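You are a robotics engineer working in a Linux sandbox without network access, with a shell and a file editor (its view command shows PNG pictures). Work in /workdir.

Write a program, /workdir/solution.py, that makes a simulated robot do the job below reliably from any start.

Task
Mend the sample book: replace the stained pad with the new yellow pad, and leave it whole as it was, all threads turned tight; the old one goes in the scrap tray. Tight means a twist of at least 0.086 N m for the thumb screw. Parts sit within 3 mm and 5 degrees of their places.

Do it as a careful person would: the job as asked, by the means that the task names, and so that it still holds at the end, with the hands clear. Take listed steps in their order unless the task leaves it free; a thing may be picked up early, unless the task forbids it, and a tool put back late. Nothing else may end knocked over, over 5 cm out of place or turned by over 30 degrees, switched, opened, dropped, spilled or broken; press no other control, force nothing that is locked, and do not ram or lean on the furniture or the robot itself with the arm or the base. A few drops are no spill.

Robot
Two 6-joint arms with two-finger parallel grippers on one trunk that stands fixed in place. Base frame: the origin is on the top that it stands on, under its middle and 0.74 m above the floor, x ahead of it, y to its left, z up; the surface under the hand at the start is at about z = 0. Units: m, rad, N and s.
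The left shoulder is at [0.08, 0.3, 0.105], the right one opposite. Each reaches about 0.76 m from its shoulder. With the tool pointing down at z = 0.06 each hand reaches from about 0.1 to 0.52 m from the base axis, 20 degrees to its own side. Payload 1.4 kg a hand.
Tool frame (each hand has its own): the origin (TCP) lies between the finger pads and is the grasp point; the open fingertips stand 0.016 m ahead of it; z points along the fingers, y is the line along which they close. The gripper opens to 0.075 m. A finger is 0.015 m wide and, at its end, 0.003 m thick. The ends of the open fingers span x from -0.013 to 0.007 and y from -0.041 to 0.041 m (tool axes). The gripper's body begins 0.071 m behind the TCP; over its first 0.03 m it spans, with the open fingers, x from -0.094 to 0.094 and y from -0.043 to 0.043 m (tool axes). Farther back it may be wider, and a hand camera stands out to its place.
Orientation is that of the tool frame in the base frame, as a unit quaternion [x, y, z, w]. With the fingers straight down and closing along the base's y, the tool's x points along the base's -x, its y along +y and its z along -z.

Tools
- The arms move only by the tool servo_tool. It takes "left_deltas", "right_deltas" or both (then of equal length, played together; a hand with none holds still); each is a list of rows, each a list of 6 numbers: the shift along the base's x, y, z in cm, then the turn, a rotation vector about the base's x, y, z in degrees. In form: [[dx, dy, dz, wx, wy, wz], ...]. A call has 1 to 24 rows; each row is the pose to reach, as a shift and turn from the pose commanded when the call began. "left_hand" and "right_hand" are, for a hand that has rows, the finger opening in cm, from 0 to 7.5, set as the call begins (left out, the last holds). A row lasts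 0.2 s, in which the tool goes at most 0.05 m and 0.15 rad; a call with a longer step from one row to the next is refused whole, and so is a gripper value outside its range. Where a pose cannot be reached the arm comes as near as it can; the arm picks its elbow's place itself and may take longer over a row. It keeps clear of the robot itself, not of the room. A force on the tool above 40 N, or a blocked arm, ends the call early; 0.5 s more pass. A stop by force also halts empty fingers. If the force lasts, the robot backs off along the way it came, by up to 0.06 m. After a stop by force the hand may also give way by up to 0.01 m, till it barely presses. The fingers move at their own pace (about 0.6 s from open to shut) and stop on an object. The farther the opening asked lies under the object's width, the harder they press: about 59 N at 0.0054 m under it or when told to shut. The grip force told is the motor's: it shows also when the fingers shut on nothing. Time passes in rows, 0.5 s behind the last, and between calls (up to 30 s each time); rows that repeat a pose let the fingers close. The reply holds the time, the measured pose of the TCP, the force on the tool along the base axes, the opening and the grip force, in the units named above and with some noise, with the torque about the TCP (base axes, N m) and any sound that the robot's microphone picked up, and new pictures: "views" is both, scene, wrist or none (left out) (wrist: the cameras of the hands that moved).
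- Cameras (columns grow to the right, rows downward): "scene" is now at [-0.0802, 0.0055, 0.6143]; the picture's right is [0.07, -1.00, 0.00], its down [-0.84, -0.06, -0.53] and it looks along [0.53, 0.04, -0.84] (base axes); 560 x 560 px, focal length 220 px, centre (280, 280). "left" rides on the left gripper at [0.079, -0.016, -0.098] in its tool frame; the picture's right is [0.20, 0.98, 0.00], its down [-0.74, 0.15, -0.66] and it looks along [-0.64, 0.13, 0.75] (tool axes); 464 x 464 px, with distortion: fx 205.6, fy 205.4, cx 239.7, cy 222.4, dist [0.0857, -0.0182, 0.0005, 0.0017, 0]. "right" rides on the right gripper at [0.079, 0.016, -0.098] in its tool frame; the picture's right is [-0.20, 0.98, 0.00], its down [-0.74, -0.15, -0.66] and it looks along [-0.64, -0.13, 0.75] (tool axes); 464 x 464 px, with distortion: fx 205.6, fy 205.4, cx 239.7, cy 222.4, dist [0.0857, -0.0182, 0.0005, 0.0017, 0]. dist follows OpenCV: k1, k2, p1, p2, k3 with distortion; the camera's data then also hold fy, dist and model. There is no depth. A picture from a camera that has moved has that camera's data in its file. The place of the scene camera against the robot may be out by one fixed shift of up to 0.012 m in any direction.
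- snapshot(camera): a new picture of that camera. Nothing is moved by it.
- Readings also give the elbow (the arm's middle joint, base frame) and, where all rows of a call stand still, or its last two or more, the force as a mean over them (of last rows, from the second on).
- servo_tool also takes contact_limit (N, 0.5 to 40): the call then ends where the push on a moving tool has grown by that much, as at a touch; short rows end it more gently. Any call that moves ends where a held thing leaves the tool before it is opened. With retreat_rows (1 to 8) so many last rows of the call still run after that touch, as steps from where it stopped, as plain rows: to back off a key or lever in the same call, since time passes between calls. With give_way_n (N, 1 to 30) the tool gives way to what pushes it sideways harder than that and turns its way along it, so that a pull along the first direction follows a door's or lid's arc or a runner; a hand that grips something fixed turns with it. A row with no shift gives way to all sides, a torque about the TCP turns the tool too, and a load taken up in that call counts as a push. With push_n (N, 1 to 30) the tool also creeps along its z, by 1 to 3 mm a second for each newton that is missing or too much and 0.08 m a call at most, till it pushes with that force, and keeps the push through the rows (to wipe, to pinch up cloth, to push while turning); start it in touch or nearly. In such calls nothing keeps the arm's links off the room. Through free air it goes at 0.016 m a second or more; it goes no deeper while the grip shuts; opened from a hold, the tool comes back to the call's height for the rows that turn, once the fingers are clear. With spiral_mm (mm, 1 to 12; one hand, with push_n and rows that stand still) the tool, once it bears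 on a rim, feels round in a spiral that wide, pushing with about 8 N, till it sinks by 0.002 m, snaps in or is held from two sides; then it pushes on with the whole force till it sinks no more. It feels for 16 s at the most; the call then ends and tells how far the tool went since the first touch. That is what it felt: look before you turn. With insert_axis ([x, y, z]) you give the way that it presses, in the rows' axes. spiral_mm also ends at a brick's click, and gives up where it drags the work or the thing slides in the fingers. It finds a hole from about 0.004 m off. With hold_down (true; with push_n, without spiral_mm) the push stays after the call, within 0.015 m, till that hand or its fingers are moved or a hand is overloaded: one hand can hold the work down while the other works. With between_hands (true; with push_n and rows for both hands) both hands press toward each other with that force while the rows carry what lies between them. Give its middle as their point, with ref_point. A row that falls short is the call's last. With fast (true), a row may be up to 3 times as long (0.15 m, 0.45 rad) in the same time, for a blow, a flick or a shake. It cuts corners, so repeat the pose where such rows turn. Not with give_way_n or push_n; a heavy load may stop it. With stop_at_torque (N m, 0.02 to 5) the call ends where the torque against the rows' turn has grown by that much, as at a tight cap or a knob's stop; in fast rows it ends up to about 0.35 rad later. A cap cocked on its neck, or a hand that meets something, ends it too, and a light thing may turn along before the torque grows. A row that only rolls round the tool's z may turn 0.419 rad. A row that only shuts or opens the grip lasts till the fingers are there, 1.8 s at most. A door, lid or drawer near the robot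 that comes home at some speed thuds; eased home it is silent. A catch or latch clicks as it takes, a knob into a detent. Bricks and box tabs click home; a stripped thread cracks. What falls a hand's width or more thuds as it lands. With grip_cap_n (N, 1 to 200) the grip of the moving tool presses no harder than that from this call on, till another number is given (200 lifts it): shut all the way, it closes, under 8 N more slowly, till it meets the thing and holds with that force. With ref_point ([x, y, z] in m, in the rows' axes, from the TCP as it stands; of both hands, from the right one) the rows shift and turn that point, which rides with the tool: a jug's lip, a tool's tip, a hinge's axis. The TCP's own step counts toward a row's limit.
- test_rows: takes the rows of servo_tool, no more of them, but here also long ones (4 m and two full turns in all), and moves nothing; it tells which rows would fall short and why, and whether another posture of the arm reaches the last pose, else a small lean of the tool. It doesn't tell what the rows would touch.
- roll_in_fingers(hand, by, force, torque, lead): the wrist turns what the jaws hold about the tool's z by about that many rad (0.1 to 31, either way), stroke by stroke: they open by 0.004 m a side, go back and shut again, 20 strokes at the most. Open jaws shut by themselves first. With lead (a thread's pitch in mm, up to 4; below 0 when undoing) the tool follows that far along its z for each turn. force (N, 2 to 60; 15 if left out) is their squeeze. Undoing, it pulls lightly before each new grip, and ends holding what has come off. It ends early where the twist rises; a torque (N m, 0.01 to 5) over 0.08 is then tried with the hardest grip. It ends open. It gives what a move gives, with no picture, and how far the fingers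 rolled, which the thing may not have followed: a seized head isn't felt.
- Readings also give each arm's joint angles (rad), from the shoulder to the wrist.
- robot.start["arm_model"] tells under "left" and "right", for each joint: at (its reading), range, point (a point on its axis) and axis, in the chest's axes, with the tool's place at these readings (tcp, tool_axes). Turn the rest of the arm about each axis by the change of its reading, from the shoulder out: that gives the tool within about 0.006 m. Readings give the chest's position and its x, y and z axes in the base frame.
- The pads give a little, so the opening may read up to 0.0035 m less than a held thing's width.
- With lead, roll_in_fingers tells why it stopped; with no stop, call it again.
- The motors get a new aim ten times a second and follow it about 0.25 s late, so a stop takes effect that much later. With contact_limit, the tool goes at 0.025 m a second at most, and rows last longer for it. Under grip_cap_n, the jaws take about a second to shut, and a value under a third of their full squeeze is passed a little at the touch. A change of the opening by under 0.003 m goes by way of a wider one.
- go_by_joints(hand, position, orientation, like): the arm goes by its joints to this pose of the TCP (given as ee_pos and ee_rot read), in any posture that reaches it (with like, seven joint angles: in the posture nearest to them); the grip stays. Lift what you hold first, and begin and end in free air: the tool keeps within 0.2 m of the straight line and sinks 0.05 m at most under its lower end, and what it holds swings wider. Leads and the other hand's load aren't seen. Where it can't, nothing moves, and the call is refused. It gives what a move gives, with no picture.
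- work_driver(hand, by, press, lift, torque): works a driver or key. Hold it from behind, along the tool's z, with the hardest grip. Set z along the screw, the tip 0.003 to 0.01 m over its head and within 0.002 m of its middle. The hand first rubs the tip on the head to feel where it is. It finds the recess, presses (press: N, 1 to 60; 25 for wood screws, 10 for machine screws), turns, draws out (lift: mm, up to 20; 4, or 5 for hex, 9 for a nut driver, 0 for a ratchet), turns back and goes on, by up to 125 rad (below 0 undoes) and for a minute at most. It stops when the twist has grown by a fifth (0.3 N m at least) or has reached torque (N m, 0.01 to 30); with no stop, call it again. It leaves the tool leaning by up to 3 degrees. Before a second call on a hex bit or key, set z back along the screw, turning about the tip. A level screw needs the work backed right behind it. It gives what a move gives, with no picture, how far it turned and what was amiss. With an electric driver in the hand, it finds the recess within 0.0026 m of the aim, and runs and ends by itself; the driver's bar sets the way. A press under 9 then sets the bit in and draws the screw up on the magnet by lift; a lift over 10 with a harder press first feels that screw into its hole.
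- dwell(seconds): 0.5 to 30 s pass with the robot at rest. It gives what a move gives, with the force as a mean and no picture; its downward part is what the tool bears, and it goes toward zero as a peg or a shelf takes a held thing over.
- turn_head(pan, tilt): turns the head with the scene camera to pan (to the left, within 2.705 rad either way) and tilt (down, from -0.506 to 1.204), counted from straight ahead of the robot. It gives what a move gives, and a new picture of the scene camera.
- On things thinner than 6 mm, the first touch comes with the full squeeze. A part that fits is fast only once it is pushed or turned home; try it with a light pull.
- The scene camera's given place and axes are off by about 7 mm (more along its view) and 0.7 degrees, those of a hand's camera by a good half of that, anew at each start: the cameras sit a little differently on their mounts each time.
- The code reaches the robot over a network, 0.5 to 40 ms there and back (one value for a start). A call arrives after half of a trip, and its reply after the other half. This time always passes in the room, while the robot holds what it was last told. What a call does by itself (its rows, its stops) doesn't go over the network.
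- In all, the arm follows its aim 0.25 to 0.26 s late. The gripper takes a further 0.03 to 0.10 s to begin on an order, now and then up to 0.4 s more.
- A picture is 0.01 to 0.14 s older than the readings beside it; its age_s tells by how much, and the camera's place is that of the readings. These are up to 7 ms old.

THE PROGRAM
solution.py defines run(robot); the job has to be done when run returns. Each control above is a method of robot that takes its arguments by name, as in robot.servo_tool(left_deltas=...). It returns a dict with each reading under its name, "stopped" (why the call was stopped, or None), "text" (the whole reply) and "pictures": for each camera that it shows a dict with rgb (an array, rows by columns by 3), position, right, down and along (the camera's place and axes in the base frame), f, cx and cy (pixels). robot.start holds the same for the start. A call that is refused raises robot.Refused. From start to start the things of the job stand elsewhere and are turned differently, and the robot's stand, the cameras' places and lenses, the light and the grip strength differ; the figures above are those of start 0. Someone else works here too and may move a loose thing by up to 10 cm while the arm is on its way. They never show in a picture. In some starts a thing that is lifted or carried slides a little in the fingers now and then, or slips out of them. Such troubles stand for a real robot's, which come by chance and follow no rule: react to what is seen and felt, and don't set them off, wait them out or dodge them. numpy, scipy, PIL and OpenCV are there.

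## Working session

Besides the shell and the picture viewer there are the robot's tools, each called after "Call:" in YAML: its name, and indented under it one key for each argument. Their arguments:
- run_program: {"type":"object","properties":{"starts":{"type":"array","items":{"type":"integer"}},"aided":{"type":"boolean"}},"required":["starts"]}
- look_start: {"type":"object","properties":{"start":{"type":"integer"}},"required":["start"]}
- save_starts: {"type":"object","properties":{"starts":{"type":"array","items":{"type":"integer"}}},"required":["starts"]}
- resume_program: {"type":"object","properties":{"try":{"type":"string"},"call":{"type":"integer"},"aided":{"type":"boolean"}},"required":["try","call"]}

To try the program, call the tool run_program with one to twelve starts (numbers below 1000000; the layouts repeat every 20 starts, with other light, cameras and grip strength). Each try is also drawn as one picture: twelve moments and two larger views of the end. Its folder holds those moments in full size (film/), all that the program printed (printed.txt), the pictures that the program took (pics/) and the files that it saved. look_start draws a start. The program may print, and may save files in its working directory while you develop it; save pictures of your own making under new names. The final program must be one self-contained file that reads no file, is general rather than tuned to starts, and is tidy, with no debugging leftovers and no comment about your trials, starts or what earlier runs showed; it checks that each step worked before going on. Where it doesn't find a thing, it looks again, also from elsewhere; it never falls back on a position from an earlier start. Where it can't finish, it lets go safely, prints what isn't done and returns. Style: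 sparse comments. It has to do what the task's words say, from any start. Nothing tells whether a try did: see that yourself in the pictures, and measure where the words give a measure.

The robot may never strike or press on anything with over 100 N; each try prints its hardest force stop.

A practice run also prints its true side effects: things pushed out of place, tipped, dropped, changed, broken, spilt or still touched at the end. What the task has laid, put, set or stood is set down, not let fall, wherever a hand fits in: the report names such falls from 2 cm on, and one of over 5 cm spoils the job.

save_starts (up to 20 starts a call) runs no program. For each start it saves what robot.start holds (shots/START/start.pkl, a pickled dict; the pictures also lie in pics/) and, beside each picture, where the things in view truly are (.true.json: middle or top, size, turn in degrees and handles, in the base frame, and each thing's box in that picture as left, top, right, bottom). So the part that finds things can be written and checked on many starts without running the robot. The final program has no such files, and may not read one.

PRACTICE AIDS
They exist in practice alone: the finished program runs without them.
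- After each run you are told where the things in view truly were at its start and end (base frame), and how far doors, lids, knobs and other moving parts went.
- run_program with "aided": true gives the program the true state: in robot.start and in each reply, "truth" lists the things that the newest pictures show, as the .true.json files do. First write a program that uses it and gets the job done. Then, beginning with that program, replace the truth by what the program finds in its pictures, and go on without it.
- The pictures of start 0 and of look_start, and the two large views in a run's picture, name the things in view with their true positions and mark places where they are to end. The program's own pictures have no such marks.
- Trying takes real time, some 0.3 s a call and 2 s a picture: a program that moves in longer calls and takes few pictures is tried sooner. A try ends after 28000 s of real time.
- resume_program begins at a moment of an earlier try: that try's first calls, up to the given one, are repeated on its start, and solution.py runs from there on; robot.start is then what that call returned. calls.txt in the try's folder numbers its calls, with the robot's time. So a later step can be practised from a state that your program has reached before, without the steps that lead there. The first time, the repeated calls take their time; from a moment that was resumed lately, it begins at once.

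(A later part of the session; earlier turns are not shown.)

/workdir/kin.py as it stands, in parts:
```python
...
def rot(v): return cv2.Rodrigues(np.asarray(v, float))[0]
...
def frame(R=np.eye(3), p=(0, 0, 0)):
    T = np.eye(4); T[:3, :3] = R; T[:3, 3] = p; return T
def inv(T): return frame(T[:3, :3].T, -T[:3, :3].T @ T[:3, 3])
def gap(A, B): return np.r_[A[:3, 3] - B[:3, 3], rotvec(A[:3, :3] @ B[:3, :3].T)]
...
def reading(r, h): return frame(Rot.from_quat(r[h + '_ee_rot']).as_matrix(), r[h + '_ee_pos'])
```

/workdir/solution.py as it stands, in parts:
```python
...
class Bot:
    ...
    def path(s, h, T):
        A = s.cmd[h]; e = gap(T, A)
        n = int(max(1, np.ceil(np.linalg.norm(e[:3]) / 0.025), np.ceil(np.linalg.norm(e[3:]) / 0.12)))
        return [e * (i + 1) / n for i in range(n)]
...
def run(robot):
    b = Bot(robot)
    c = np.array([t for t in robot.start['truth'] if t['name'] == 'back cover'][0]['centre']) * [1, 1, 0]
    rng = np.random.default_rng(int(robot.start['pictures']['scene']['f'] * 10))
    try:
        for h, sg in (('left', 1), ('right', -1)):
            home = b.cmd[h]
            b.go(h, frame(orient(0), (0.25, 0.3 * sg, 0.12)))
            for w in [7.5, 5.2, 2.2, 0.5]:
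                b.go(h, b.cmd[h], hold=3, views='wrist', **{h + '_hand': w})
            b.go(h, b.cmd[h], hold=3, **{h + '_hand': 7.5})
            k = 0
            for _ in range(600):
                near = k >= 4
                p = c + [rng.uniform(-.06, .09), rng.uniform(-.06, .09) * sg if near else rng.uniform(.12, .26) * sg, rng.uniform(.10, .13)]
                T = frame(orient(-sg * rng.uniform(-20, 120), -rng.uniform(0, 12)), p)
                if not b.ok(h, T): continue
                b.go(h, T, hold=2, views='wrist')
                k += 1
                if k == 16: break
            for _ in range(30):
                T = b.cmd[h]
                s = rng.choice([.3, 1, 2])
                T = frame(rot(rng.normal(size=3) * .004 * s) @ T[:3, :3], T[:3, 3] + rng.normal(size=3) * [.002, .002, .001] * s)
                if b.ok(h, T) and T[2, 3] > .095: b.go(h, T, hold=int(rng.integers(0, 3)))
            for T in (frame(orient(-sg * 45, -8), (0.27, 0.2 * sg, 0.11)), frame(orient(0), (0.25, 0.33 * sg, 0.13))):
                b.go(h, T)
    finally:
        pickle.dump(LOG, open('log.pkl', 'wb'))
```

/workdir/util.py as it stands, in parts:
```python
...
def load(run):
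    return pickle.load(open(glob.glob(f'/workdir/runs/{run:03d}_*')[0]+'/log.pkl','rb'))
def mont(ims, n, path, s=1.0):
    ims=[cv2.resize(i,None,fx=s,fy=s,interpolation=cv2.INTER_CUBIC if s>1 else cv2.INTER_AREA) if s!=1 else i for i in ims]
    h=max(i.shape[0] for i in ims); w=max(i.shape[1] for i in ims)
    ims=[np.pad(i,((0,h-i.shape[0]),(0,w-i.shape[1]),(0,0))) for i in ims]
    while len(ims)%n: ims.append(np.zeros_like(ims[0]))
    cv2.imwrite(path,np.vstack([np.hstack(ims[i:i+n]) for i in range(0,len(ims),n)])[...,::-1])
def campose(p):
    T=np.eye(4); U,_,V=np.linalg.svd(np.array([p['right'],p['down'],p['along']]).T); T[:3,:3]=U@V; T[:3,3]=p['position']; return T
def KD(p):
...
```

Call:
run_program:
  starts: [0,5,3]
  aided: true

```text
start 0: the program ran to its end; ended at 160 s after 108 calls; force stops 0; side effects: none; picture: runs/005_start0/film.png
truly, at the start (base frame, m): blue pad middle [0.332, 0.023, 0.02], turned -90.0 degrees; green pad middle [0.332, 0.023, 0.029], turned -90.0 degrees; yellow pad middle [0.272, 0.248, 0.025], turned -90.0 degrees; titled cover middle [0.332, 0.023, 0.045], turned -90.0 degrees; thumb screw middle [0.347, 0.078, 0.049], turned -90.0 degrees; thumb screw middle [0.347, -0.032, 0.049], turned -90.0 degrees; stained pad middle [0.332, 0.023, 0.038], turned -90.0 degrees; scrap tray top [0.277, -0.202, 0.016], turned -90.0 degrees; scrap tray middle [0.277, -0.202, 0.023], turned -90.0 degrees; leaflet middle [0.635, 0.119, 0.133], turned -92.0 degrees; grey work board middle [0.357, 0.023, 0.012], turned -90.0 degrees; back cover middle [0.332, 0.023, 0.029], turned -90.0 degrees; blue paste cloth middle [0.282, -0.62, 0.027], its own corners [[0.344, -0.62, 0.015], [0.302, -0.696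, 0.006], [0.351, -0.654, 0.006], [0.242, -0.529, 0.001]], 20% lying open; rag tray middle [0.387, -0.632, 0.007], turned -90.0 degrees; yellow duster middle [0.514, -0.643, 0.024], its own corners [[0.421, -0.615, 0.007], [0.455, -0.665, 0.006], [0.565, -0.721, 0.006], [0.52, -0.542, 0.016]], 25% lying open
truly, at the end (base frame, m): blue pad middle [0.332, 0.023, 0.02], turned -90.0 degrees; green pad middle [0.332, 0.023, 0.029], turned -90.0 degrees; yellow pad middle [0.272, 0.248, 0.025], turned -90.0 degrees; titled cover middle [0.332, 0.023, 0.045], turned -90.0 degrees; thumb screw middle [0.347, 0.078, 0.049], turned -90.0 degrees; thumb screw middle [0.347, -0.032, 0.049], turned -90.0 degrees; stained pad middle [0.332, 0.023, 0.038], turned -90.0 degrees; scrap tray top [0.277, -0.202, 0.016], turned -90.0 degrees; scrap tray middle [0.277, -0.202, 0.023], turned -90.0 degrees; blue paste cloth middle [0.282, -0.62, 0.027], its own corners [[0.344, -0.62, 0.015], [0.302, -0.696, 0.006], [0.351, -0.654, 0.006], [0.242, -0.529, 0.001]], 20% lying open; back cover middle [0.332, 0.023, 0.029], turned -90.0 degrees; grey work board middle [0.357, 0.023, 0.012], turned -90.0 degrees; rag tray middle [0.387, -0.632, 0.007], turned -90.0 degrees; yellow duster middle [0.514, -0.643, 0.024], its own corners [[0.421, -0.615, 0.007], [0.455, -0.665, 0.006], [0.565, -0.721, 0.006], [0.52, -0.542, 0.016]], 25% lying open; leaflet middle [0.635, 0.119, 0.133], turned -92.0 degrees

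start 5: the program ran to its end; ended at 167 s after 108 calls; force stops 0; side effects: none; picture: runs/005_start5/film.png
truly, at the start (base frame, m): blue pad middle [0.282, 0.123, 0.02], turned -90.0 degrees; green pad middle [0.282, 0.123, 0.029], turned -90.0 degrees; yellow pad middle [0.222, 0.348, 0.025], turned -90.0 degrees; titled cover middle [0.282, 0.123, 0.045], turned -90.0 degrees; thumb screw middle [0.297, 0.178, 0.049], turned -90.0 degrees; thumb screw middle [0.297, 0.068, 0.049], turned -90.0 degrees; stained pad middle [0.282, 0.123, 0.038], turned -90.0 degrees; scrap tray top [0.227, -0.102, 0.016], turned -90.0 degrees; grey work board middle [0.307, 0.123, 0.012], turned -90.0 degrees; back cover middle [0.282, 0.123, 0.029], turned -90.0 degrees; leaflet middle [0.592, 0.131, 0.133], turned -92.0 degrees; rag tray middle [0.337, -0.532, 0.007], turned -90.0 degrees; scrap tray middle [0.227, -0.102, 0.023], turned -90.0 degrees; yellow duster middle [0.464, -0.543, 0.024], its own corners [[0.371, -0.515, 0.007], [0.405, -0.565, 0.006], [0.515, -0.621, 0.006], [0.47, -0.442, 0.016]], 25% lying open; blue paste cloth middle [0.232, -0.52, 0.027], its own corners [[0.294, -0.52, 0.015], [0.252, -0.596, 0.006], [0.301, -0.554, 0.006], [0.192, -0.429, 0.001]], 20% lying open
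truly, at the end (base frame, m): blue pad middle [0.282, 0.123, 0.02], turned -90.0 degrees; green pad middle [0.282, 0.123, 0.029], turned -90.0 degrees; yellow pad middle [0.222, 0.348, 0.025], turned -90.0 degrees; titled cover middle [0.282, 0.123, 0.045], turned -90.0 degrees; thumb screw middle [0.297, 0.178, 0.049], turned -90.0 degrees; thumb screw middle [0.297, 0.068, 0.049], turned -90.0 degrees; stained pad middle [0.282, 0.123, 0.038], turned -90.0 degrees; scrap tray top [0.227, -0.102, 0.016], turned -90.0 degrees; blue paste cloth middle [0.232, -0.52, 0.027], its own corners [[0.294, -0.52, 0.015], [0.252, -0.596, 0.006], [0.301, -0.554, 0.006], [0.192, -0.429, 0.001]], 20% lying open; back cover middle [0.282, 0.123, 0.029], turned -90.0 degrees; grey work board middle [0.307, 0.123, 0.012], turned -90.0 degrees; scrap tray middle [0.227, -0.102, 0.023], turned -90.0 degrees; rag tray middle [0.337, -0.532, 0.007], turned -90.0 degrees; yellow duster middle [0.464, -0.543, 0.024], its own corners [[0.371, -0.515, 0.007], [0.405, -0.565, 0.006], [0.515, -0.621, 0.006], [0.47, -0.442, 0.016]], 25% lying open; leaflet middle [0.592, 0.131, 0.133], turned -92.0 degrees

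start 3: the program ran to its end; ended at 166 s after 108 calls; force stops 0; side effects: none; picture: runs/005_start3/film.png
truly, at the start (base frame, m): blue pad middle [0.332, -0.027, 0.02], turned -90.0 degrees; green pad middle [0.332, -0.027, 0.029], turned -90.0 degrees; yellow pad middle [0.272, 0.198, 0.025], turned -90.0 degrees; titled cover middle [0.332, -0.027, 0.045], turned -90.0 degrees; thumb screw middle [0.347, 0.028, 0.049], turned -90.0 degrees; thumb screw middle [0.347, -0.082, 0.049], turned -90.0 degrees; stained pad middle [0.332, -0.027, 0.038], turned -90.0 degrees; scrap tray top [0.277, -0.252, 0.016], turned -90.0 degrees; scrap tray middle [0.277, -0.252, 0.023], turned -90.0 degrees; grey work board middle [0.357, -0.027, 0.012], turned -90.0 degrees; back cover middle [0.332, -0.027, 0.029], turned -90.0 degrees; leaflet middle [0.648, -0.024, 0.133], turned -90.0 degrees; blue paste cloth middle [0.282, -0.67, 0.027], its own corners [[0.344, -0.67, 0.015], [0.302, -0.746, 0.006], [0.351, -0.704, 0.006], [0.242, -0.579, 0.001]], 20% lying open; rag tray middle [0.387, -0.682, 0.007], turned -90.0 degrees; yellow duster middle [0.514, -0.693, 0.024], its own corners [[0.421, -0.665, 0.007], [0.455, -0.715, 0.006], [0.565, -0.771, 0.006], [0.52, -0.592, 0.016]], 25% lying open
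truly, at the end (base frame, m): blue pad middle [0.332, -0.027, 0.02], turned -90.0 degrees; green pad middle [0.332, -0.027, 0.029], turned -90.0 degrees; yellow pad middle [0.272, 0.198, 0.025], turned -90.0 degrees; titled cover middle [0.332, -0.027, 0.045], turned -90.0 degrees; thumb screw middle [0.347, 0.028, 0.049], turned -90.0 degrees; thumb screw middle [0.347, -0.082, 0.049], turned -90.0 degrees; stained pad middle [0.332, -0.027, 0.038], turned -90.0 degrees; scrap tray top [0.277, -0.252, 0.016], turned -90.0 degrees; scrap tray middle [0.277, -0.252, 0.023], turned -90.0 degrees; back cover middle [0.332, -0.027, 0.029], turned -90.0 degrees; grey work board middle [0.357, -0.027, 0.012], turned -90.0 degrees; blue paste cloth middle [0.282, -0.67, 0.027], its own corners [[0.344, -0.67, 0.015], [0.302, -0.746, 0.006], [0.351, -0.704, 0.006], [0.242, -0.579, 0.001]], 20% lying open; rag tray middle [0.387, -0.682, 0.007], turned -90.0 degrees
```

```bash
cd /workdir; cat > vis.py <<'EOF'
import numpy as np, cv2
from scipy.spatial import ConvexHull
from kin import *

COLOURS = dict(board=(170, 170, 168), table=(200, 155, 105), wood=(130, 88, 62), brass=(190, 150, 50), red=(150, 55, 50),
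               label=(235, 230, 210), yellow=(225, 185, 85), green=(55, 110, 50), blue=(45, 80, 125), tray=(50, 50, 52),
               bore=(35, 25, 15), grip=(45, 43, 42))
STUFF = list(COLOURS)

def shade(rgb):
    g = np.log(np.asarray(rgb, np.float32) + 6)
    return np.stack([g[..., 0] - g[..., 1], g[..., 1] - g[..., 2], 0.25 * g.mean(-1)], -1)
SHADES = shade(list(COLOURS.values()))

class Solid:
    def __init__(s, corners, stuff, trust=1., decal=False, tag=None):
        v = np.array(corners, float) / 1000
        hull = ConvexHull(v)
        s.planes, face = np.unique(hull.equations.round(7), axis=0, return_inverse=True)
        s.stuff, s.trust, s.decal, s.tag = STUFF.index(stuff), trust, decal, tag
        ends, sides = [], []
        for i, (tri, near) in enumerate(zip(hull.simplices, hull.neighbors)):
            for k, j in enumerate(near):
                if i < j and face[i] != face[j]:
                    ends.append(v[np.delete(tri, k)]); sides.append((face[i], face[j]))
        s.ends, s.sides = np.array(ends), np.array(sides)
        s.mid = (v.min(0) + v.max(0)) / 2; s.reach = np.linalg.norm(v - s.mid, axis=1).max()

    def hit(s, eye, rays):
        out = np.full(len(rays), np.inf); face = np.zeros(len(rays), int)
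        c = s.mid - eye
        near = np.flatnonzero(c @ c - (rays @ c) ** 2 < s.reach ** 2)
        rate = rays[near] @ s.planes[:, :3].T
        rate[np.abs(rate) < 1e-12] = 1e-12
        t = -(s.planes[:, :3] @ eye + s.planes[:, 3]) / rate
        enter = np.where(rate < 0, t, -np.inf)
        first = enter.max(1)
        ok = (first <= np.where(rate > 0, t, np.inf).min(1)) & (first > 0)
        out[near[ok]] = first[ok]; face[near] = enter.argmax(1)
        return out, face

def box(x, y, dx, dy, z0, z1, stuff, **kw):
    return Solid([(x + a * dx / 2, y + b * dy / 2, z) for a in (-1, 1) for b in (-1, 1) for z in (z0, z1)], stuff, **kw)

def disc(x, y, d, z0, z1, stuff, n=24, **kw):
    return Solid([(x + d / 2 * np.cos(a), y + d / 2 * np.sin(a), z) for a in np.arange(n) * 2 * np.pi / n for z in (z0, z1)], stuff, **kw)

class View:
    def __init__(s, pic):
        s.rgb = pic['rgb'].astype(np.float32)
        s.size = np.array(s.rgb.shape[1::-1])
        s.f = np.array([pic['f'], pic.get('fy', pic['f'])]); s.c = np.array([pic['cx'], pic['cy']])
        s.dist = np.array(pic.get('dist', np.zeros(5)), float)
        s.told = frame(Rot.from_matrix(np.array([pic['right'], pic['down'], pic['along']]).T).as_matrix(), pic['position'])
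        s.pose = s.told
        s.shade = shade(cv2.GaussianBlur(s.rgb, (0, 0), 0.8))

    def bend(s, p):
        k1, k2, p1, p2, k3 = s.dist
        x, y = p[..., 0], p[..., 1]; r = np.minimum(x * x + y * y, 3.5)
        g = 1 + r * (k1 + r * (k2 + r * k3))
        return np.stack([x * g + 2 * p1 * x * y + p2 * (r + 2 * x * x), y * g + p1 * (r + 2 * y * y) + 2 * p2 * x * y], -1)

    def pixel(s, X, pose=None):
        T = s.pose if pose is None else pose
        Y = (X - T[:3, 3]) @ T[:3, :3]
        return s.bend(Y[..., :2] / np.maximum(Y[..., 2:], 1e-3)) * s.f + s.c

    def ray(s, uv):
        want = (uv - s.c) / s.f; p = want.copy()
        for _ in range(8): p += (want - s.bend(p)) * 0.9
        d = np.concatenate([p, np.ones_like(p[..., :1])], -1) @ s.pose[:3, :3].T
        return d / np.linalg.norm(d, axis=-1, keepdims=True)

    def inside(s, uv, rim=4):
        return ((uv > rim) & (uv < s.size - 1 - rim)).all(-1)

    def take(s, image, uv):
        flat = uv.reshape(-1, 2).astype(np.float32); n = len(flat)
        flat = np.resize(flat, (n // 1000 + 1, 1000, 2))
        out = cv2.remap(image, flat, None, cv2.INTER_LINEAR, borderMode=cv2.BORDER_REPLICATE)
        return out.reshape(-1, image.shape[2])[:n].reshape(*uv.shape[:-1], -1)

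class Body:
    def __init__(s, solids, pose=np.eye(4)):
        s.solids, s.pose = solids, pose

def carry(T, X): return X @ T[:3, :3].T + T[:3, 3]

def cast(view, bodies, uv):
    rays = view.ray(uv.reshape(-1, 2))
    depth = np.full(len(rays), np.inf); stuff = np.full(len(rays), -1); facing = np.zeros((len(rays), 3))
    for b in bodies:
        R = b.pose[:3, :3]; eye = (view.pose[:3, 3] - b.pose[:3, 3]) @ R; local = rays @ R
        for o in b.solids:
            t, face = o.hit(eye, local); m = t < depth
            depth[m] = t[m]; stuff[m] = o.stuff; facing[m] = o.planes[face[m], :3] @ R.T
    shape = uv.shape[:-1]
    return depth.reshape(shape), stuff.reshape(shape), facing.reshape(*shape, 3)

def outline(view, bodies, wanted, step=3., clear=2.5):
    """Points on the visible edges of the wanted bodies, with the stuff expected on either side."""
    parts = []
    for k, b in enumerate(wanted):
        eye = carry(inv(b.pose), view.pose[:3, 3])
        for i, o in enumerate(b.solids):
            if not o.trust: continue
            front = (o.planes[:, :3] @ eye + o.planes[:, 3] > 0)[o.sides]
            ends = o.ends[front.sum(1) == 1]
            if not len(ends): continue
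            span = np.linalg.norm(ends[:, 1] - ends[:, 0], axis=1)
            far = max(np.linalg.norm(o.mid - eye), 0.1)
            n = np.clip(np.round(span * view.f[0] / far / step), 1, 60).astype(int)
            e = np.repeat(np.arange(len(n)), n)
            t = (np.arange(n.sum()) - np.repeat(np.cumsum(n) - n, n) + 0.5) / n[e]
            d = ends[e, 1] - ends[e, 0]; P = ends[e, 0] + t[:, None] * d
            parts.append((P, carry(b.pose, P), (d / span[e, None]) @ b.pose[:3, :3].T, np.full(len(e), k), np.full(len(e), i), np.full(len(e), o.trust), np.full(len(e), o.stuff)))
    E = dict(zip(('local', 'X', 'along', 'body', 'solid', 'trust', 'own'), map(np.concatenate, zip(*parts))))
    E['uv'] = view.pixel(E['X'])
    t = view.pixel(E['X'] + 1e-4 * E['along']) - E['uv']
    E['n'] = t[:, ::-1] * [1, -1] / (np.linalg.norm(t, axis=1)[:, None] + 1e-12)
    E = pick(E, view.inside(E['uv'], 6) & ((E['X'] - view.pose[:3, 3]) @ view.pose[:3, 2] > 0.02))
    depth, stuff, facing = cast(view, bodies, E['uv'][:, None] + np.array([-clear, -0.3, 0.3, clear])[:, None] * E['n'][:, None])
    far = np.linalg.norm(E['X'] - view.pose[:3, 3], axis=1)
    E['sides'] = stuff[:, 1:3]
    E['clean'] = ((facing[:, [0, 3]] * facing[:, [1, 2]]).sum(-1) > 0.7).all(1)
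    ok = (stuff[:, 0] == stuff[:, 1]) & (stuff[:, 2] == stuff[:, 3]) & (stuff[:, 1] != stuff[:, 2])
    ok &= (depth[:, 1:3].min(1) > far - 0.003) & (E['sides'] == E['own'][:, None]).any(1)
    return pick(E, ok & (stuff >= 0).all(1) & ((stuff != STUFF.index('grip')).all(1) | (E['own'] == STUFF.index('grip'))))

def pick(E, m): return {k: v[m] for k, v in E.items()}

def seek(view, E, reach):
    """How far along its normal each edge point is found in the picture, and how clearly."""
    s = np.arange(-reach - 3, reach + 3.01, 0.5)
    t = E['n'][:, ::-1] * [1, -1]
    uv = E['uv'][:, None] + s[:, None] * E['n'][:, None]
    want = SHADES[E['sides'][:, 1]] - SHADES[E['sides'][:, 0]]
    size = np.linalg.norm(want, axis=1)
    rgb = sum(view.take(view.rgb, uv + k * t[:, None]) for k in (-1, 0, 1)) / 3
    g = (shade(rgb) * (want / size[:, None] ** 2)[:, None]).sum(-1)
    rise = (g[:, 9:-3] - g[:, 3:-9])
    best = (rise.clip(0, 1) * np.exp(-0.5 * (s[6:-6] / (reach + 1)) ** 2)).argmax(1)
    rows = np.arange(len(best))
    if reach > 3:
        return s[6:-6][best], rise[rows, best].clip(0, 1) * (rise[rows, best] > 0.3)
    at = s[6:-6][best]
    k = np.arange(-2.5, 2.51, 0.5)
    for _ in range(3):
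        uv = E['uv'][:, None] + (at[:, None] + k)[..., None] * E['n'][:, None]
        rgb = sum(view.take(view.rgb, uv + j * t[:, None]) for j in (-1, 0, 1)) / 3
        lin = rgb ** GAMMA
        a, b = lin[:, :2].mean(1), lin[:, -2:].mean(1)
        mix = ((lin - a[:, None]) * (b - a)[:, None]).sum(-1) / (((b - a) ** 2).sum(-1)[:, None] + 1e-6)
        move = (0.5 - mix[:, 1:-1]).sum(1) * 0.5
        at = at + move.clip(-1, 1)
    contrast = np.linalg.norm(rgb[:, :2].mean(1) - rgb[:, -2:].mean(1), axis=1)
    rise = ((shade(rgb[:, -2:].mean(1)) - shade(rgb[:, :2].mean(1))) * want).sum(1) / size ** 2
    good = (rise > 0.3) & (np.abs(move) < 0.3) & (np.abs(mix - 0.5).max(1) < 0.8) & (np.abs(at) < reach + 0.5)
    return at, good * (contrast / 50).clip(0, 1) * np.where(E['clean'], 1, 0.4)
GAMMA = 1.

def nudge(T, d, pivot):
    R = rot(d[3:]); return frame(R, pivot - R @ pivot + d[:3]) @ T

def slopes(view, E, pivot):
    """Change of each edge point along its normal for a small shift and turn of its body."""
    G = np.stack([((view.pixel(E['X'] + 1e-5 * a) - E['uv']) * E['n']).sum(1) / 1e-5 for a in np.eye(3)], 1)
    return np.hstack([G, np.cross(E['X'] - pivot, G)])

def solve(J, r, w, info, pull, scale):
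    d = np.zeros(J.shape[1])
    for k in np.geomspace(4, 1, 8):
        u = w / (1 + ((r - J @ d) / (scale * k)) ** 2) ** 2
        H = (J.T * u) @ J / (3 * scale) ** 2
        d = np.linalg.solve(H + info, (J.T * u) @ r / (3 * scale) ** 2 + info @ pull)
    return d, H, r - J @ d

def agreement(view, E, uv):
    """How well the colours beside the edge points, if they lay at uv, suit the model."""
    want = SHADES[E['sides'][:, 1]] - SHADES[E['sides'][:, 0]]
    got = view.take(view.shade, uv + 2.5 * E['n']) - view.take(view.shade, uv - 2.5 * E['n'])
    size = (want ** 2).sum(1)
    return ((1 - ((got - want) ** 2).sum(-1) / size).clip(0, 1) * view.inside(uv)).mean(-1)

def find_camera(view, bodies, wanted, shift, turn):
    prior = view.pose
    info = np.diag(np.repeat([shift, turn], 3) ** -2.)
    if turn > 0.015:
        E = outline(view, bodies, wanted, 6)
        E = pick(E, slice(None, None, len(E['X']) // 300 + 1))
        R = prior[:3, :3]; best = []
        g = np.arange(-2.5 * turn, 2.5 * turn + 1e-6, 0.015)
        for roll in np.arange(-1.5 * turn, 1.5 * turn + 1e-6, 0.025):
            poses = [nudge(prior, np.r_[0, 0, 0, R @ [a, b, roll]], prior[:3, 3]) for a in g for b in g]
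            score = agreement(view, E, np.array([view.pixel(E['X'], T) for T in poses]))
            best.append((score.max(), poses[score.argmax()]))
        view.pose = max(best, key=lambda b: b[0])[1]
    for reach, scale in ((9, 3), (6, 2), (4, 1), (2, 0.6), (1.5, 0.4)):
        E = outline(view, bodies, wanted, 5 if reach > 2 else 3)
        r, w = seek(view, E, reach)
        pivot = view.pose[:3, 3]
        d, H, left = solve(-slopes(view, E, pivot), r, w * E['trust'], info, gap(prior, view.pose), scale)
        view.pose = nudge(view.pose, d, pivot)
    E['r'], E['w'] = left, w
    return E, H

def draw(view, E, z=2):
    im = cv2.resize(view.rgb.astype(np.uint8), None, fx=z, fy=z, interpolation=cv2.INTER_CUBIC)
    for uv, r, w in zip(view.pixel(E['X']), E['r'], E['w']):
        cv2.circle(im, tuple(np.round(((uv + .5) * z - .5) * 16).astype(int)), 14, (0, 0, 255) if w == 0 else (0, 255, 0) if abs(r) < .5 else (255, 0, 0), -1, cv2.LINE_AA, 4)
    return im
EOF
cat > model.py <<'EOF'
from vis import *
G = dict(restw=10, restl=68, resty1=190, resty2=260, rx0=-60, rx1=30, rx2=120, rx3=45, rx4=135, restz=20,
         bx=115, bw=30, bl=88, bz=24, bhy=24, bhd=5, bhx=115, gap=.5, brw=6, brx=20, bry=26, brz=18, lx=-9, lw=26, ll=104,
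         cw=58, cl=166, cz=47, pw=52, pl=160, pz=29, phd=7, phx=15, phy=55, sd=22, sz=60, sz0=47, shx=15, shy=55, bdx=25, bdw=300, bdl=680)
def build(g=G):
    g = type('g', (), g)
    S = [box(0, 0, 1600, 2000, -20, 0, 'table', trust=0), box(g.bdx, 0, g.bdw, g.bdl, 0, 12, 'board', trust=.5, tag='board')]
    S += [box(x, y, g.restl, g.restw, 12, g.restz, 'wood', tag='rest') for x in (g.rx0, g.rx1, g.rx2) for y in (g.resty1, g.resty2)]
    S += [box(x, -y, g.restl, g.restw, 12, g.restz, 'wood', tag='rest') for x in (g.rx3, g.rx4) for y in (g.resty1, g.resty2)]
    S += [box(g.bx, 0, g.bw, g.bl, 12, g.bz, 'wood', tag='block')]
    S += [disc(g.bhx, y, g.bhd, g.bz - 1, g.bz + .02, 'bore', 12, tag='bhole') for y in (-g.bhy, g.bhy)]
    for a in (-1, 1):
        for b in (-1, 1):
            x1, y1 = 29 + g.gap + g.brw, 83 + g.gap + g.brw
            S += [box(a * (x1 - g.brw / 2), b * (y1 - g.bry / 2), g.brw, g.bry, 12, g.brz, 'brass', tag='bracket'),
                  box(a * (x1 - g.brx / 2), b * (y1 - g.brw / 2), g.brx, g.brw, 12, g.brz, 'brass', tag='bracket')]
    board = Body(S)
    stack = Body([box(0, 0, 58, 166, 12, 16, 'red', tag='back'), box(0, 0, 52, 160, 16, 25, 'blue', tag='blue'), box(0, 0, 52, 160, 25, 34, 'green', tag='green'), box(0, 0, 52, 160, 34, 43, 'yellow', tag='old')])
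    cover = Body([box(0, 0, g.cw, g.cl, 43, g.cz, 'red', tag='cover'), box(g.lx, 0, g.lw, g.ll, g.cz - 1, g.cz + .05, 'label', tag='label')] + [disc(g.shx, y, g.sd, g.sz0, g.sz, 'brass', tag='screw') for y in (-g.shy, g.shy)])
    pad = Body([box(0, 0, g.pw, g.pl, 20, g.pz, 'yellow', tag='pad')] + [disc(g.phx, y, g.phd, g.pz - 1, g.pz + .02, 'bore', 12, tag='phole') for y in (-g.phy, g.phy)], frame(p=(-.06, .225, 0)))
    tray = Body([box(0, 0, 95, 205, 12, 34, 'tray', trust=0.01, tag='tray')], frame(p=(-.055, -.225, 0)))
    return [board, stack, cover, pad, tray]
def gripmask(tool, w):
    S = [Solid([(x, s * (w / 2 + y), z) for x, y, z in [(-16, -3, 19), (10, -3, 19), (-16, 6, 19), (10, 6, 19), (-45, -3, -45), (18, -3, -45), (-45, 30, -45), (18, 30, -45), (-60, -3, -75), (18, -3, -75), (-60, 30, -75), (18, 30, -75)]], 'grip', trust=0) for s in (-1, 1)]
    return Body(S + [box(-35, 0, 90, 130, -250, -62, 'grip', trust=0)], tool)
EOF
cat > t1.py <<'EOF'
from util import *; from model import *
import time,sys
np.set_printoptions(precision=1,suppress=True,linewidth=160)
B=build(); out=[]; ims=[]
for s in (0,5,3):
    L=pickle.load(open(f'runs/005_start{s}/log.pkl','rb'))
    c=np.array([t for t in L[0][2]['truth'] if t['name']=='back cover'][0]['centre'])*[1,1,0]
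    for i,(n,k,r) in enumerate(L[1:]):
        for h,p in r['pictures'].items():
            v=View(p); v.pose=frame(p=-c)@v.told; tool=frame(p=-c)@reading(r,h); P0=v.pose
            mount=inv(P0)@tool
            t=time.time()
            for turn in (.06,.01):
                E,H=find_camera(v,B+[gripmask(v.pose@mount,r[h+'_gripper_width']*1000)],B,.015,turn)
            good=(E['w']>0)&(abs(E['r'])<.7)
            if i%4==0: print(s,i,h,gap(v.pose@mount,tool)*np.repeat([1000,57.3],3),len(good),round(good.mean(),2),round(time.time()-t,1))
            out.append((s,i+1,h,v.pose,good.mean()))
            if s==0 and i in (8,14,16,66): ims.append(draw(v,E)[:640])
pickle.dump(out,open('tmp/poses5.pkl','wb'))
mont(ims,2,'tmp/a.png')
EOF
python3 t1.py
```

```text
0 4 left [-7.  -1.6  8.   0.5  3.7  1.8] 366 0.47 0.3
0 8 left [ 1.2 19.7  4.4  2.2  4.3  1.6] 514 0.6 0.3
0 12 left [ 4.9 26.   3.3  3.4  1.   1.7] 397 0.49 0.3
0 16 left [-6.5 13.1  9.2  1.5  4.3  1. ] 438 0.49 0.3
0 20 left [ 6.7 24.1  7.1  4.4  3.2  1.6] 318 0.59 0.3
0 56 right [-8.5  1.6  6.2  1.7 -0.1 -2.7] 235 0.47 0.2
0 60 right [-6.  -5.   5.1  1.2  0.3 -2.9] 409 0.48 0.3
0 64 right [-7.4 -5.1  2.9  0.2  0.6 -2.9] 594 0.53 0.3
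0 68 right [-2.2 -7.7  2.8  0.3  1.  -2.7] 431 0.51 0.3
0 72 right [-7.  -7.7  2.2  0.3  1.1 -2.3] 499 0.46 0.3
5 4 left [ 5.7  5.5  0.6  3.5 -0.9 -4. ] 599 0.59 0.3
5 8 left [ 6.  -6.   2.6  3.1 -0.6 -4.1] 444 0.43 0.3
5 12 left [10.8 -3.1  3.6  3.6 -3.  -3.3] 584 0.54 0.3
5 16 left [ 8.7 -8.   5.6  2.6 -2.4 -3.4] 476 0.57 0.3
5 20 left [ 7.6  3.9  2.5  3.5 -3.  -3.9] 467 0.45 0.3
5 56 right [ 8.7 -5.4  3.9  0.7 -0.1 -3.1] 130 0.36 0.2
5 60 right [-9.1 13.2 -7.4  3.4 -1.2 -5.8] 542 0.43 0.3
5 64 right [-9.  12.4 -5.5  4.1 -0.9 -5.1] 606 0.5 0.3
5 68 right [-2.6  9.2 -4.8  3.3  1.9 -4.2] 499 0.33 0.3
5 72 right [-16.5  13.2  -6.3   3.5  -0.3  -5.4] 610 0.55 0.3
3 4 left [-2.   2.5  4.9  0.4  0.7  0.5] 310 0.67 0.2
3 8 left [3.8 7.5 3.1 1.2 0.9 0.8] 665 0.55 0.3
3 12 left [ 2.8  8.3  2.6  2.3 -0.   0.6] 535 0.6 0.3
3 16 left [-2.4  6.8  2.5  2.3  0.2  0.3] 754 0.49 0.3
3 20 left [3.  8.1 2.7 1.9 0.4 0.4] 417 0.56 0.3
3 56 right [-3.9  1.3  2.   0.  -0.7 -2.2] 362 0.38 0.3
3 60 right [-1.2 -3.3  2.3 -0.2  0.2 -2.5] 533 0.52 0.3
3 64 right [-1.3 -2.6  0.9 -0.1  0.2 -2.3] 459 0.43 0.3
3 68 right [-2.5 -6.3  0.  -0.5 -1.2 -2.4] 494 0.53 0.3
3 72 right [-3.  -4.4  1.7 -0.7 -1.4 -2.8] 560 0.52 0.3
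```

View /workdir/tmp/a.png

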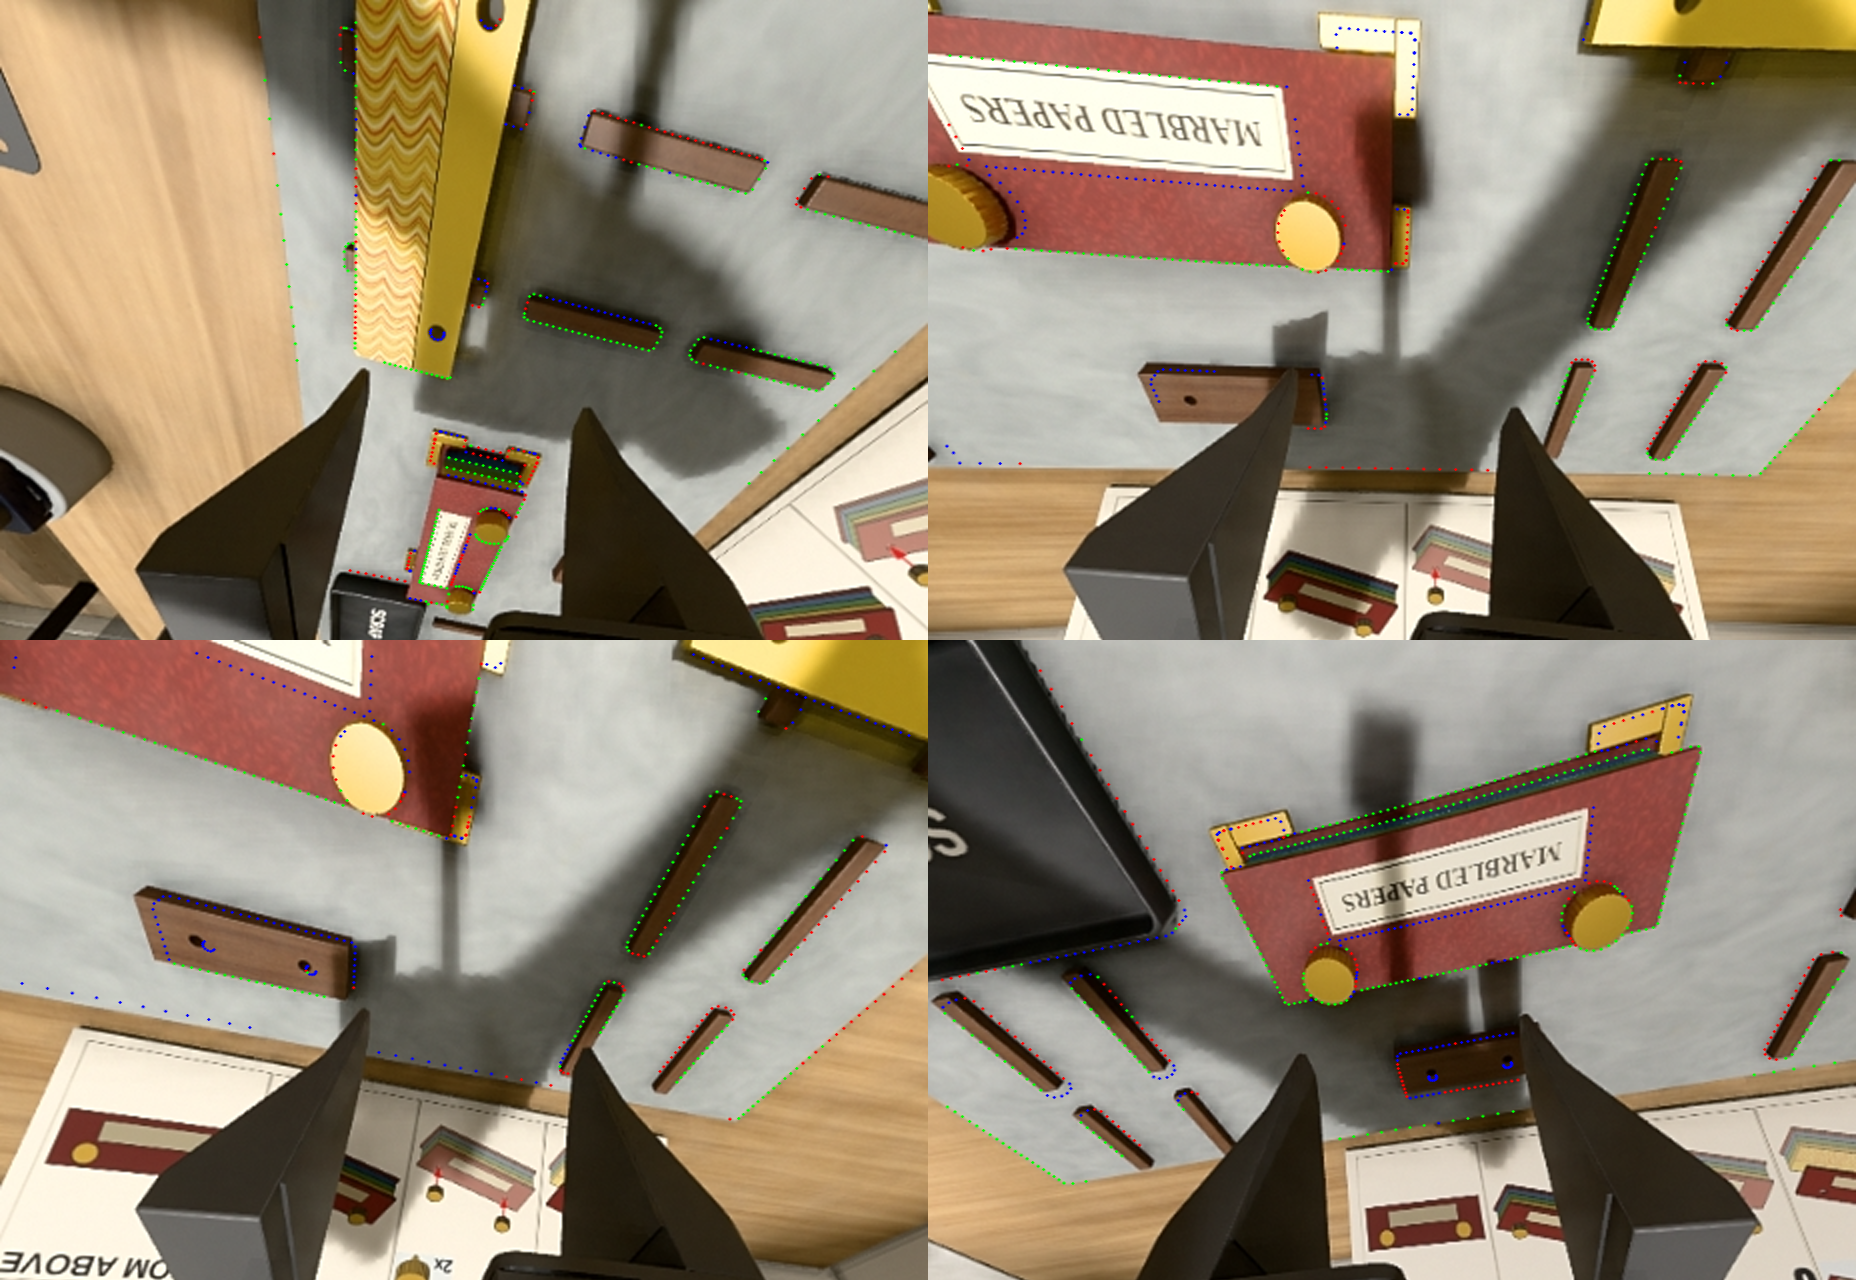

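```bash
cd /workdir; cat > ba.py <<'EOF'
from util import *; from model import *
import vis,sys,os,json
np.set_printoptions(precision=2,suppress=True,linewidth=160)
g=dict(G)
if os.path.exists('tmp/g.json'): g.update(json.load(open('tmp/g.json')))
else: g.update(bx=112,bhx=112,bl=90,brw=8,brx=26,bry=30,brz=16,lx=-10,lw=24,ll=102,sz0=50,rx3=42,rx4=132)
fixed=sys.argv[2].split(',')
vis.GAMMA=float(sys.argv[3])
names=[k for k in g if k not in fixed and k not in('bdx','bdw','bdl')]
logs={s:pickle.load(open(f'runs/005_start{s}/log.pkl','rb')) for s in (0,5,3)}
P=pickle.load(open('tmp/poses5.pkl','rb'))
def bb(B): return [np.array([[o.ends.reshape(-1,3).min(0),o.ends.reshape(-1,3).max(0)] for o in b.solids]) for b in B]
V=[]
for s,i,h,T,q in P:
    r=logs[s][i][2]
    if r[h+'_gripper_width']<.07: continue
    v=View(r['pictures'][h]); v.pose=T; V.append((v,inv(v.told)@reading(r,h),s,i,h))
extra=np.zeros(4)
for it,(reach,scale) in enumerate(eval(sys.argv[1])):
    B=build(g); b0=bb(B); db=[]
    for k in names:
        db.append([(a-b)/.1 for a,b in zip(bb(build({**g,k:g[k]+.1})),b0)])
    n=len(names)+4; A=np.eye(n)*.05; y=np.zeros(n); keep=[]; st={}
    for v,m,s,i,h in V:
        E=outline(v,B+[gripmask(v.pose@m,75)],B,3); r,w=seek(v,E,reach); w=w*E['trust']
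        Jc=-slopes(v,E,v.pose[:3,3]); Jg=np.zeros((len(r),n))
        for bi,b in enumerate(B):
            mk=E['body']==bi; so=E['solid'][mk]; lo,hi=b0[bi][so,0],b0[bi][so,1]; u=(E['local'][mk]-lo)/(hi-lo)
            for j in range(len(names)):
                d=db[j][bi][so]; Jg[mk,j]=(-Jc[mk,:3]*(d[:,0]*(1-u)+d[:,1]*u)).sum(1)
        out=np.where(E['sides'][:,0]==E['own'],1,-1)
        Jg[:,-4]=out; Jg[:,-3:-1]=E['n']; Jg[:,-1]=((E['uv']-v.c)*E['n']).sum(1)/v.f[0]
        r=r-out*extra[0]
        d,H,left=solve(Jc,r,w,np.eye(6),np.zeros(6),scale)
        u=w/(1+(left/scale)**2)**2
        Hc=(Jc.T*u)@Jc+np.eye(6); X=np.linalg.solve(Hc,(Jc.T*u)@Jg)
        A+=(Jg.T*u)@Jg-((Jg.T*u)@Jc)@X; y+=(Jg.T*u)@left; keep.append((d,X))
        for bi,si,l,ww,o in zip(E['body'],E['solid'],left,w,out): st.setdefault(B[bi].solids[si].tag,[]).append((l*o,ww))
    for j in range(4):
        if ['bias','cx','cy','f'][j] in fixed: A[n-4+j,n-4+j]+=1e9
    x=np.linalg.solve(A,y)
    for k,d in zip(names,x): g[k]+=d
    extra+=x[-4:]
    for (v,*_),(d,X) in zip(V,keep):
        v.pose=nudge(v.pose,d-X@x,v.pose[:3,3]); v.c=v.c+x[-3:-1]; v.f=v.f+x[-1]
print({k:round(float(g[k]),2) for k in names},extra)
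for k,a in st.items():
    a=np.array(a); m=a[:,1]>0; print(k,len(a),'found %.2f med %.2f mad %.2f'%(m.mean(),np.median(a[m,0]),1.48*np.median(abs(a[m,0]))),end=' | ')
json.dump(g,open('tmp/g.json','w'))
pickle.dump([(s,i,h,v.pose,0) for v,m,s,i,h in V],open('tmp/poses5.pkl','wb'))
EOF
time python3 ba.py "[(6,3),(5,2),(4,1.5),(3,1),(3,.8),(2,.6),(2,.5),(2,.5),(2,.4),(2,.4)]" cw,cl,cz,pw,pl,pz,phy,phx,shy,shx,f 1
```

```text
{'restw': 9.9, 'restl': 67.85, 'resty1': 190.4, 'resty2': 260.47, 'rx0': -60.05, 'rx1': 30.07, 'rx2': 120.2, 'rx3': 40.08, 'rx4': 130.29, 'restz': 19.24, 'bx': 110.26, 'bw': 31.83, 'bl': 89.96, 'bz': 23.64, 'bhy': 24.01, 'bhd': 6.03, 'bhx': 110.22, 'gap': 0.9, 'brw': 7.85, 'brx': 24.04, 'bry': 32.92, 'brz': 16.75, 'lx': -10.0, 'lw': 22.98, 'll': 101.01, 'phd': 5.28, 'sd': 21.89, 'sz': 59.71, 'sz0': 50.38} [-0.17 -0.45 -0.2   0.  ]
board 4963 found 0.97 med 0.02 mad 0.19 | rest 10018 found 0.91 med 0.01 mad 0.24 | block 4172 found 0.95 med 0.02 mad 0.23 | bhole 951 found 0.63 med 0.01 mad 0.21 | bracket 5372 found 0.79 med -0.04 mad 0.33 | back 1844 found 0.90 med 0.17 mad 0.28 | blue 1861 found 0.94 med 0.03 mad 0.18 | green 1651 found 0.93 med -0.36 mad 0.55 | old 512 found 0.93 med 0.31 mad 0.57 | cover 5715 found 0.91 med -0.09 mad 0.26 | screw 3359 found 0.81 med -0.01 mad 0.29 | pad 2603 found 0.65 med 0.13 mad 0.33 | phole 361 found 0.04 med 1.93 mad 2.85 | tray 3829 found 0.61 med -0.92 mad 1.62 | label 4248 found 0.85 med 0.04 mad 0.27 | 
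real	0m20.545s
user	0m20.147s
sys	0m0.588s
```

```bash
cd /workdir; sed -i "s/s.c = np.array(\[pic\['cx'\], pic\['cy'\]\])/s.c = np.array([pic['cx'], pic['cy']]) - 0.5/" vis.py; for gm in 1 1.5 2.2; do echo GAMMA $gm; python3 ba.py "[(2,.6),(2,.5),(2,.4),(2,.4)]" cw,cl,cz,pw,pl,pz,phy,phx,shy,shx,resty1,resty2 $gm; echo; done
python3 -c "
from util import *; from model import *
logs={s:pickle.load(open(f'runs/005_start{s}/log.pkl','rb')) for s in (0,5,3)}
P=pickle.load(open('tmp/poses5.pkl','rb'))
C=[]
for tgt,half,lowang in [((.015,.055,.053),36,1),((-.03,.085,.016),45,0),((.03,.085,.016),45,0),((.11,0,.024),45,0),((-.045,.28,.029),30,0)]:
  c=[]
  for s,i,h,T,q in P:
    v=View(logs[s][i][2]['pictures'][h]); v.pose=T; uv=v.pixel(np.array(tgt)); d=T[:3,3]-tgt
    if v.inside(uv,half) and uv[1]<190 and (tgt[1]!=.085 or d[0]*np.sign(tgt[0])>-.02 or d[1]>.03): c.append((np.linalg.norm(d)*(1 if not lowang else (d[2]/np.linalg.norm(d))**2),v,uv))
  c.sort(key=lambda a:a[0])
  for _,v,uv in (c*2)[:2]:
    u=uv.astype(int); C.append(cv2.resize(v.rgb[u[1]-half:u[1]+half,u[0]-half:u[0]+half].astype(np.uint8),(360,360),interpolation=cv2.INTER_CUBIC))
mont(C,4,'tmp/a.png')
"
```

```text
GAMMA 1
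{'restw': 9.96, 'restl': 67.86, 'rx0': -60.0, 'rx1': 30.16, 'rx2': 120.28, 'rx3': 40.12, 'rx4': 130.34, 'restz': 19.2, 'bx': 110.25, 'bw': 31.84, 'bl': 89.84, 'bz': 23.67, 'bhy': 24.0, 'bhd': 6.03, 'bhx': 110.22, 'gap': 0.89, 'brw': 7.86, 'brx': 24.04, 'bry': 32.98, 'brz': 16.73, 'lx': -10.03, 'lw': 22.99, 'll': 101.13, 'phd': 5.27, 'sd': 21.89, 'sz': 59.71, 'sz0': 50.36} [-0.16  0.07  1.57  1.57]
board 5043 found 0.96 med 0.01 mad 0.19 | rest 10163 found 0.91 med -0.00 mad 0.24 | block 4216 found 0.94 med 0.01 mad 0.24 | bhole 965 found 0.62 med 0.01 mad 0.21 | bracket 5412 found 0.79 med -0.04 mad 0.33 | back 1852 found 0.90 med 0.12 mad 0.26 | blue 1897 found 0.95 med 0.01 mad 0.17 | green 1695 found 0.91 med -0.35 mad 0.56 | old 517 found 0.93 med 0.31 mad 0.57 | cover 5783 found 0.91 med -0.08 mad 0.26 | screw 3396 found 0.81 med -0.03 mad 0.29 | pad 2636 found 0.64 med 0.13 mad 0.33 | phole 366 found 0.04 med 1.90 mad 2.82 | tray 3838 found 0.61 med -0.98 mad 1.65 | label 4267 found 0.85 med 0.03 mad 0.26 | 
GAMMA 1.5
{'restw': 9.98, 'restl': 67.91, 'rx0': -60.01, 'rx1': 30.16, 'rx2': 120.31, 'rx3': 40.12, 'rx4': 130.33, 'restz': 19.34, 'bx': 110.26, 'bw': 31.92, 'bl': 89.98, 'bz': 23.84, 'bhy': 24.02, 'bhd': 6.14, 'bhx': 110.22, 'gap': 1.11, 'brw': 7.69, 'brx': 23.93, 'bry': 33.02, 'brz': 16.72, 'lx': -10.04, 'lw': 22.71, 'll': 100.94, 'phd': 4.77, 'sd': 21.7, 'sz': 59.86, 'sz0': 50.6} [-0.11  0.11  1.16  1.25]
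board 5036 found 0.96 med -0.00 mad 0.18 | rest 10168 found 0.91 med 0.01 mad 0.22 | block 4221 found 0.92 med 0.02 mad 0.21 | bhole 977 found 0.64 med 0.01 mad 0.19 | bracket 5261 found 0.78 med -0.05 mad 0.38 | back 1830 found 0.88 med 0.19 mad 0.32 | blue 1920 found 0.91 med -0.09 mad 0.21 | green 1691 found 0.90 med -0.22 mad 0.39 | old 517 found 0.93 med 0.15 mad 0.33 | cover 5783 found 0.91 med -0.05 mad 0.22 | screw 3383 found 0.79 med -0.03 mad 0.30 | pad 2630 found 0.63 med 0.09 mad 0.31 | phole 346 found 0.03 med 2.15 mad 3.18 | tray 3830 found 0.63 med -0.82 mad 1.38 | label 4247 found 0.77 med 0.00 mad 0.24 | 
GAMMA 2.2
{'restw': 9.94, 'restl': 67.95, 'rx0': -60.03, 'rx1': 30.14, 'rx2': 120.33, 'rx3': 40.07, 'rx4': 130.3, 'restz': 19.55, 'bx': 110.26, 'bw': 31.98, 'bl': 90.18, 'bz': 23.97, 'bhy': 24.03, 'bhd': 6.24, 'bhx': 110.23, 'gap': 1.33, 'brw': 7.51, 'brx': 23.8, 'bry': 32.99, 'brz': 16.65, 'lx': -10.0, 'lw': 22.34, 'll': 100.62, 'phd': 4.47, 'sd': 21.36, 'sz': 59.99, 'sz0': 50.81} [-0.03  0.12  0.13  0.25]
board 4973 found 0.96 med -0.03 mad 0.19 | rest 10087 found 0.90 med 0.02 mad 0.21 | block 4194 found 0.88 med 0.03 mad 0.20 | bhole 966 found 0.65 med 0.01 mad 0.19 | bracket 5064 found 0.75 med -0.07 mad 0.50 | back 1833 found 0.82 med 0.22 mad 0.38 | blue 1896 found 0.85 med -0.18 mad 0.40 | green 1685 found 0.88 med -0.20 mad 0.37 | old 516 found 0.91 med -0.01 mad 0.23 | cover 5711 found 0.89 med -0.04 mad 0.23 | screw 3349 found 0.76 med -0.03 mad 0.32 | pad 2603 found 0.61 med 0.03 mad 0.28 | phole 325 found 0.02 med 0.10 mad 0.96 | tray 3837 found 0.65 med -0.63 mad 1.11 | label 4214 found 0.69 med -0.01 mad 0.27 | 
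```

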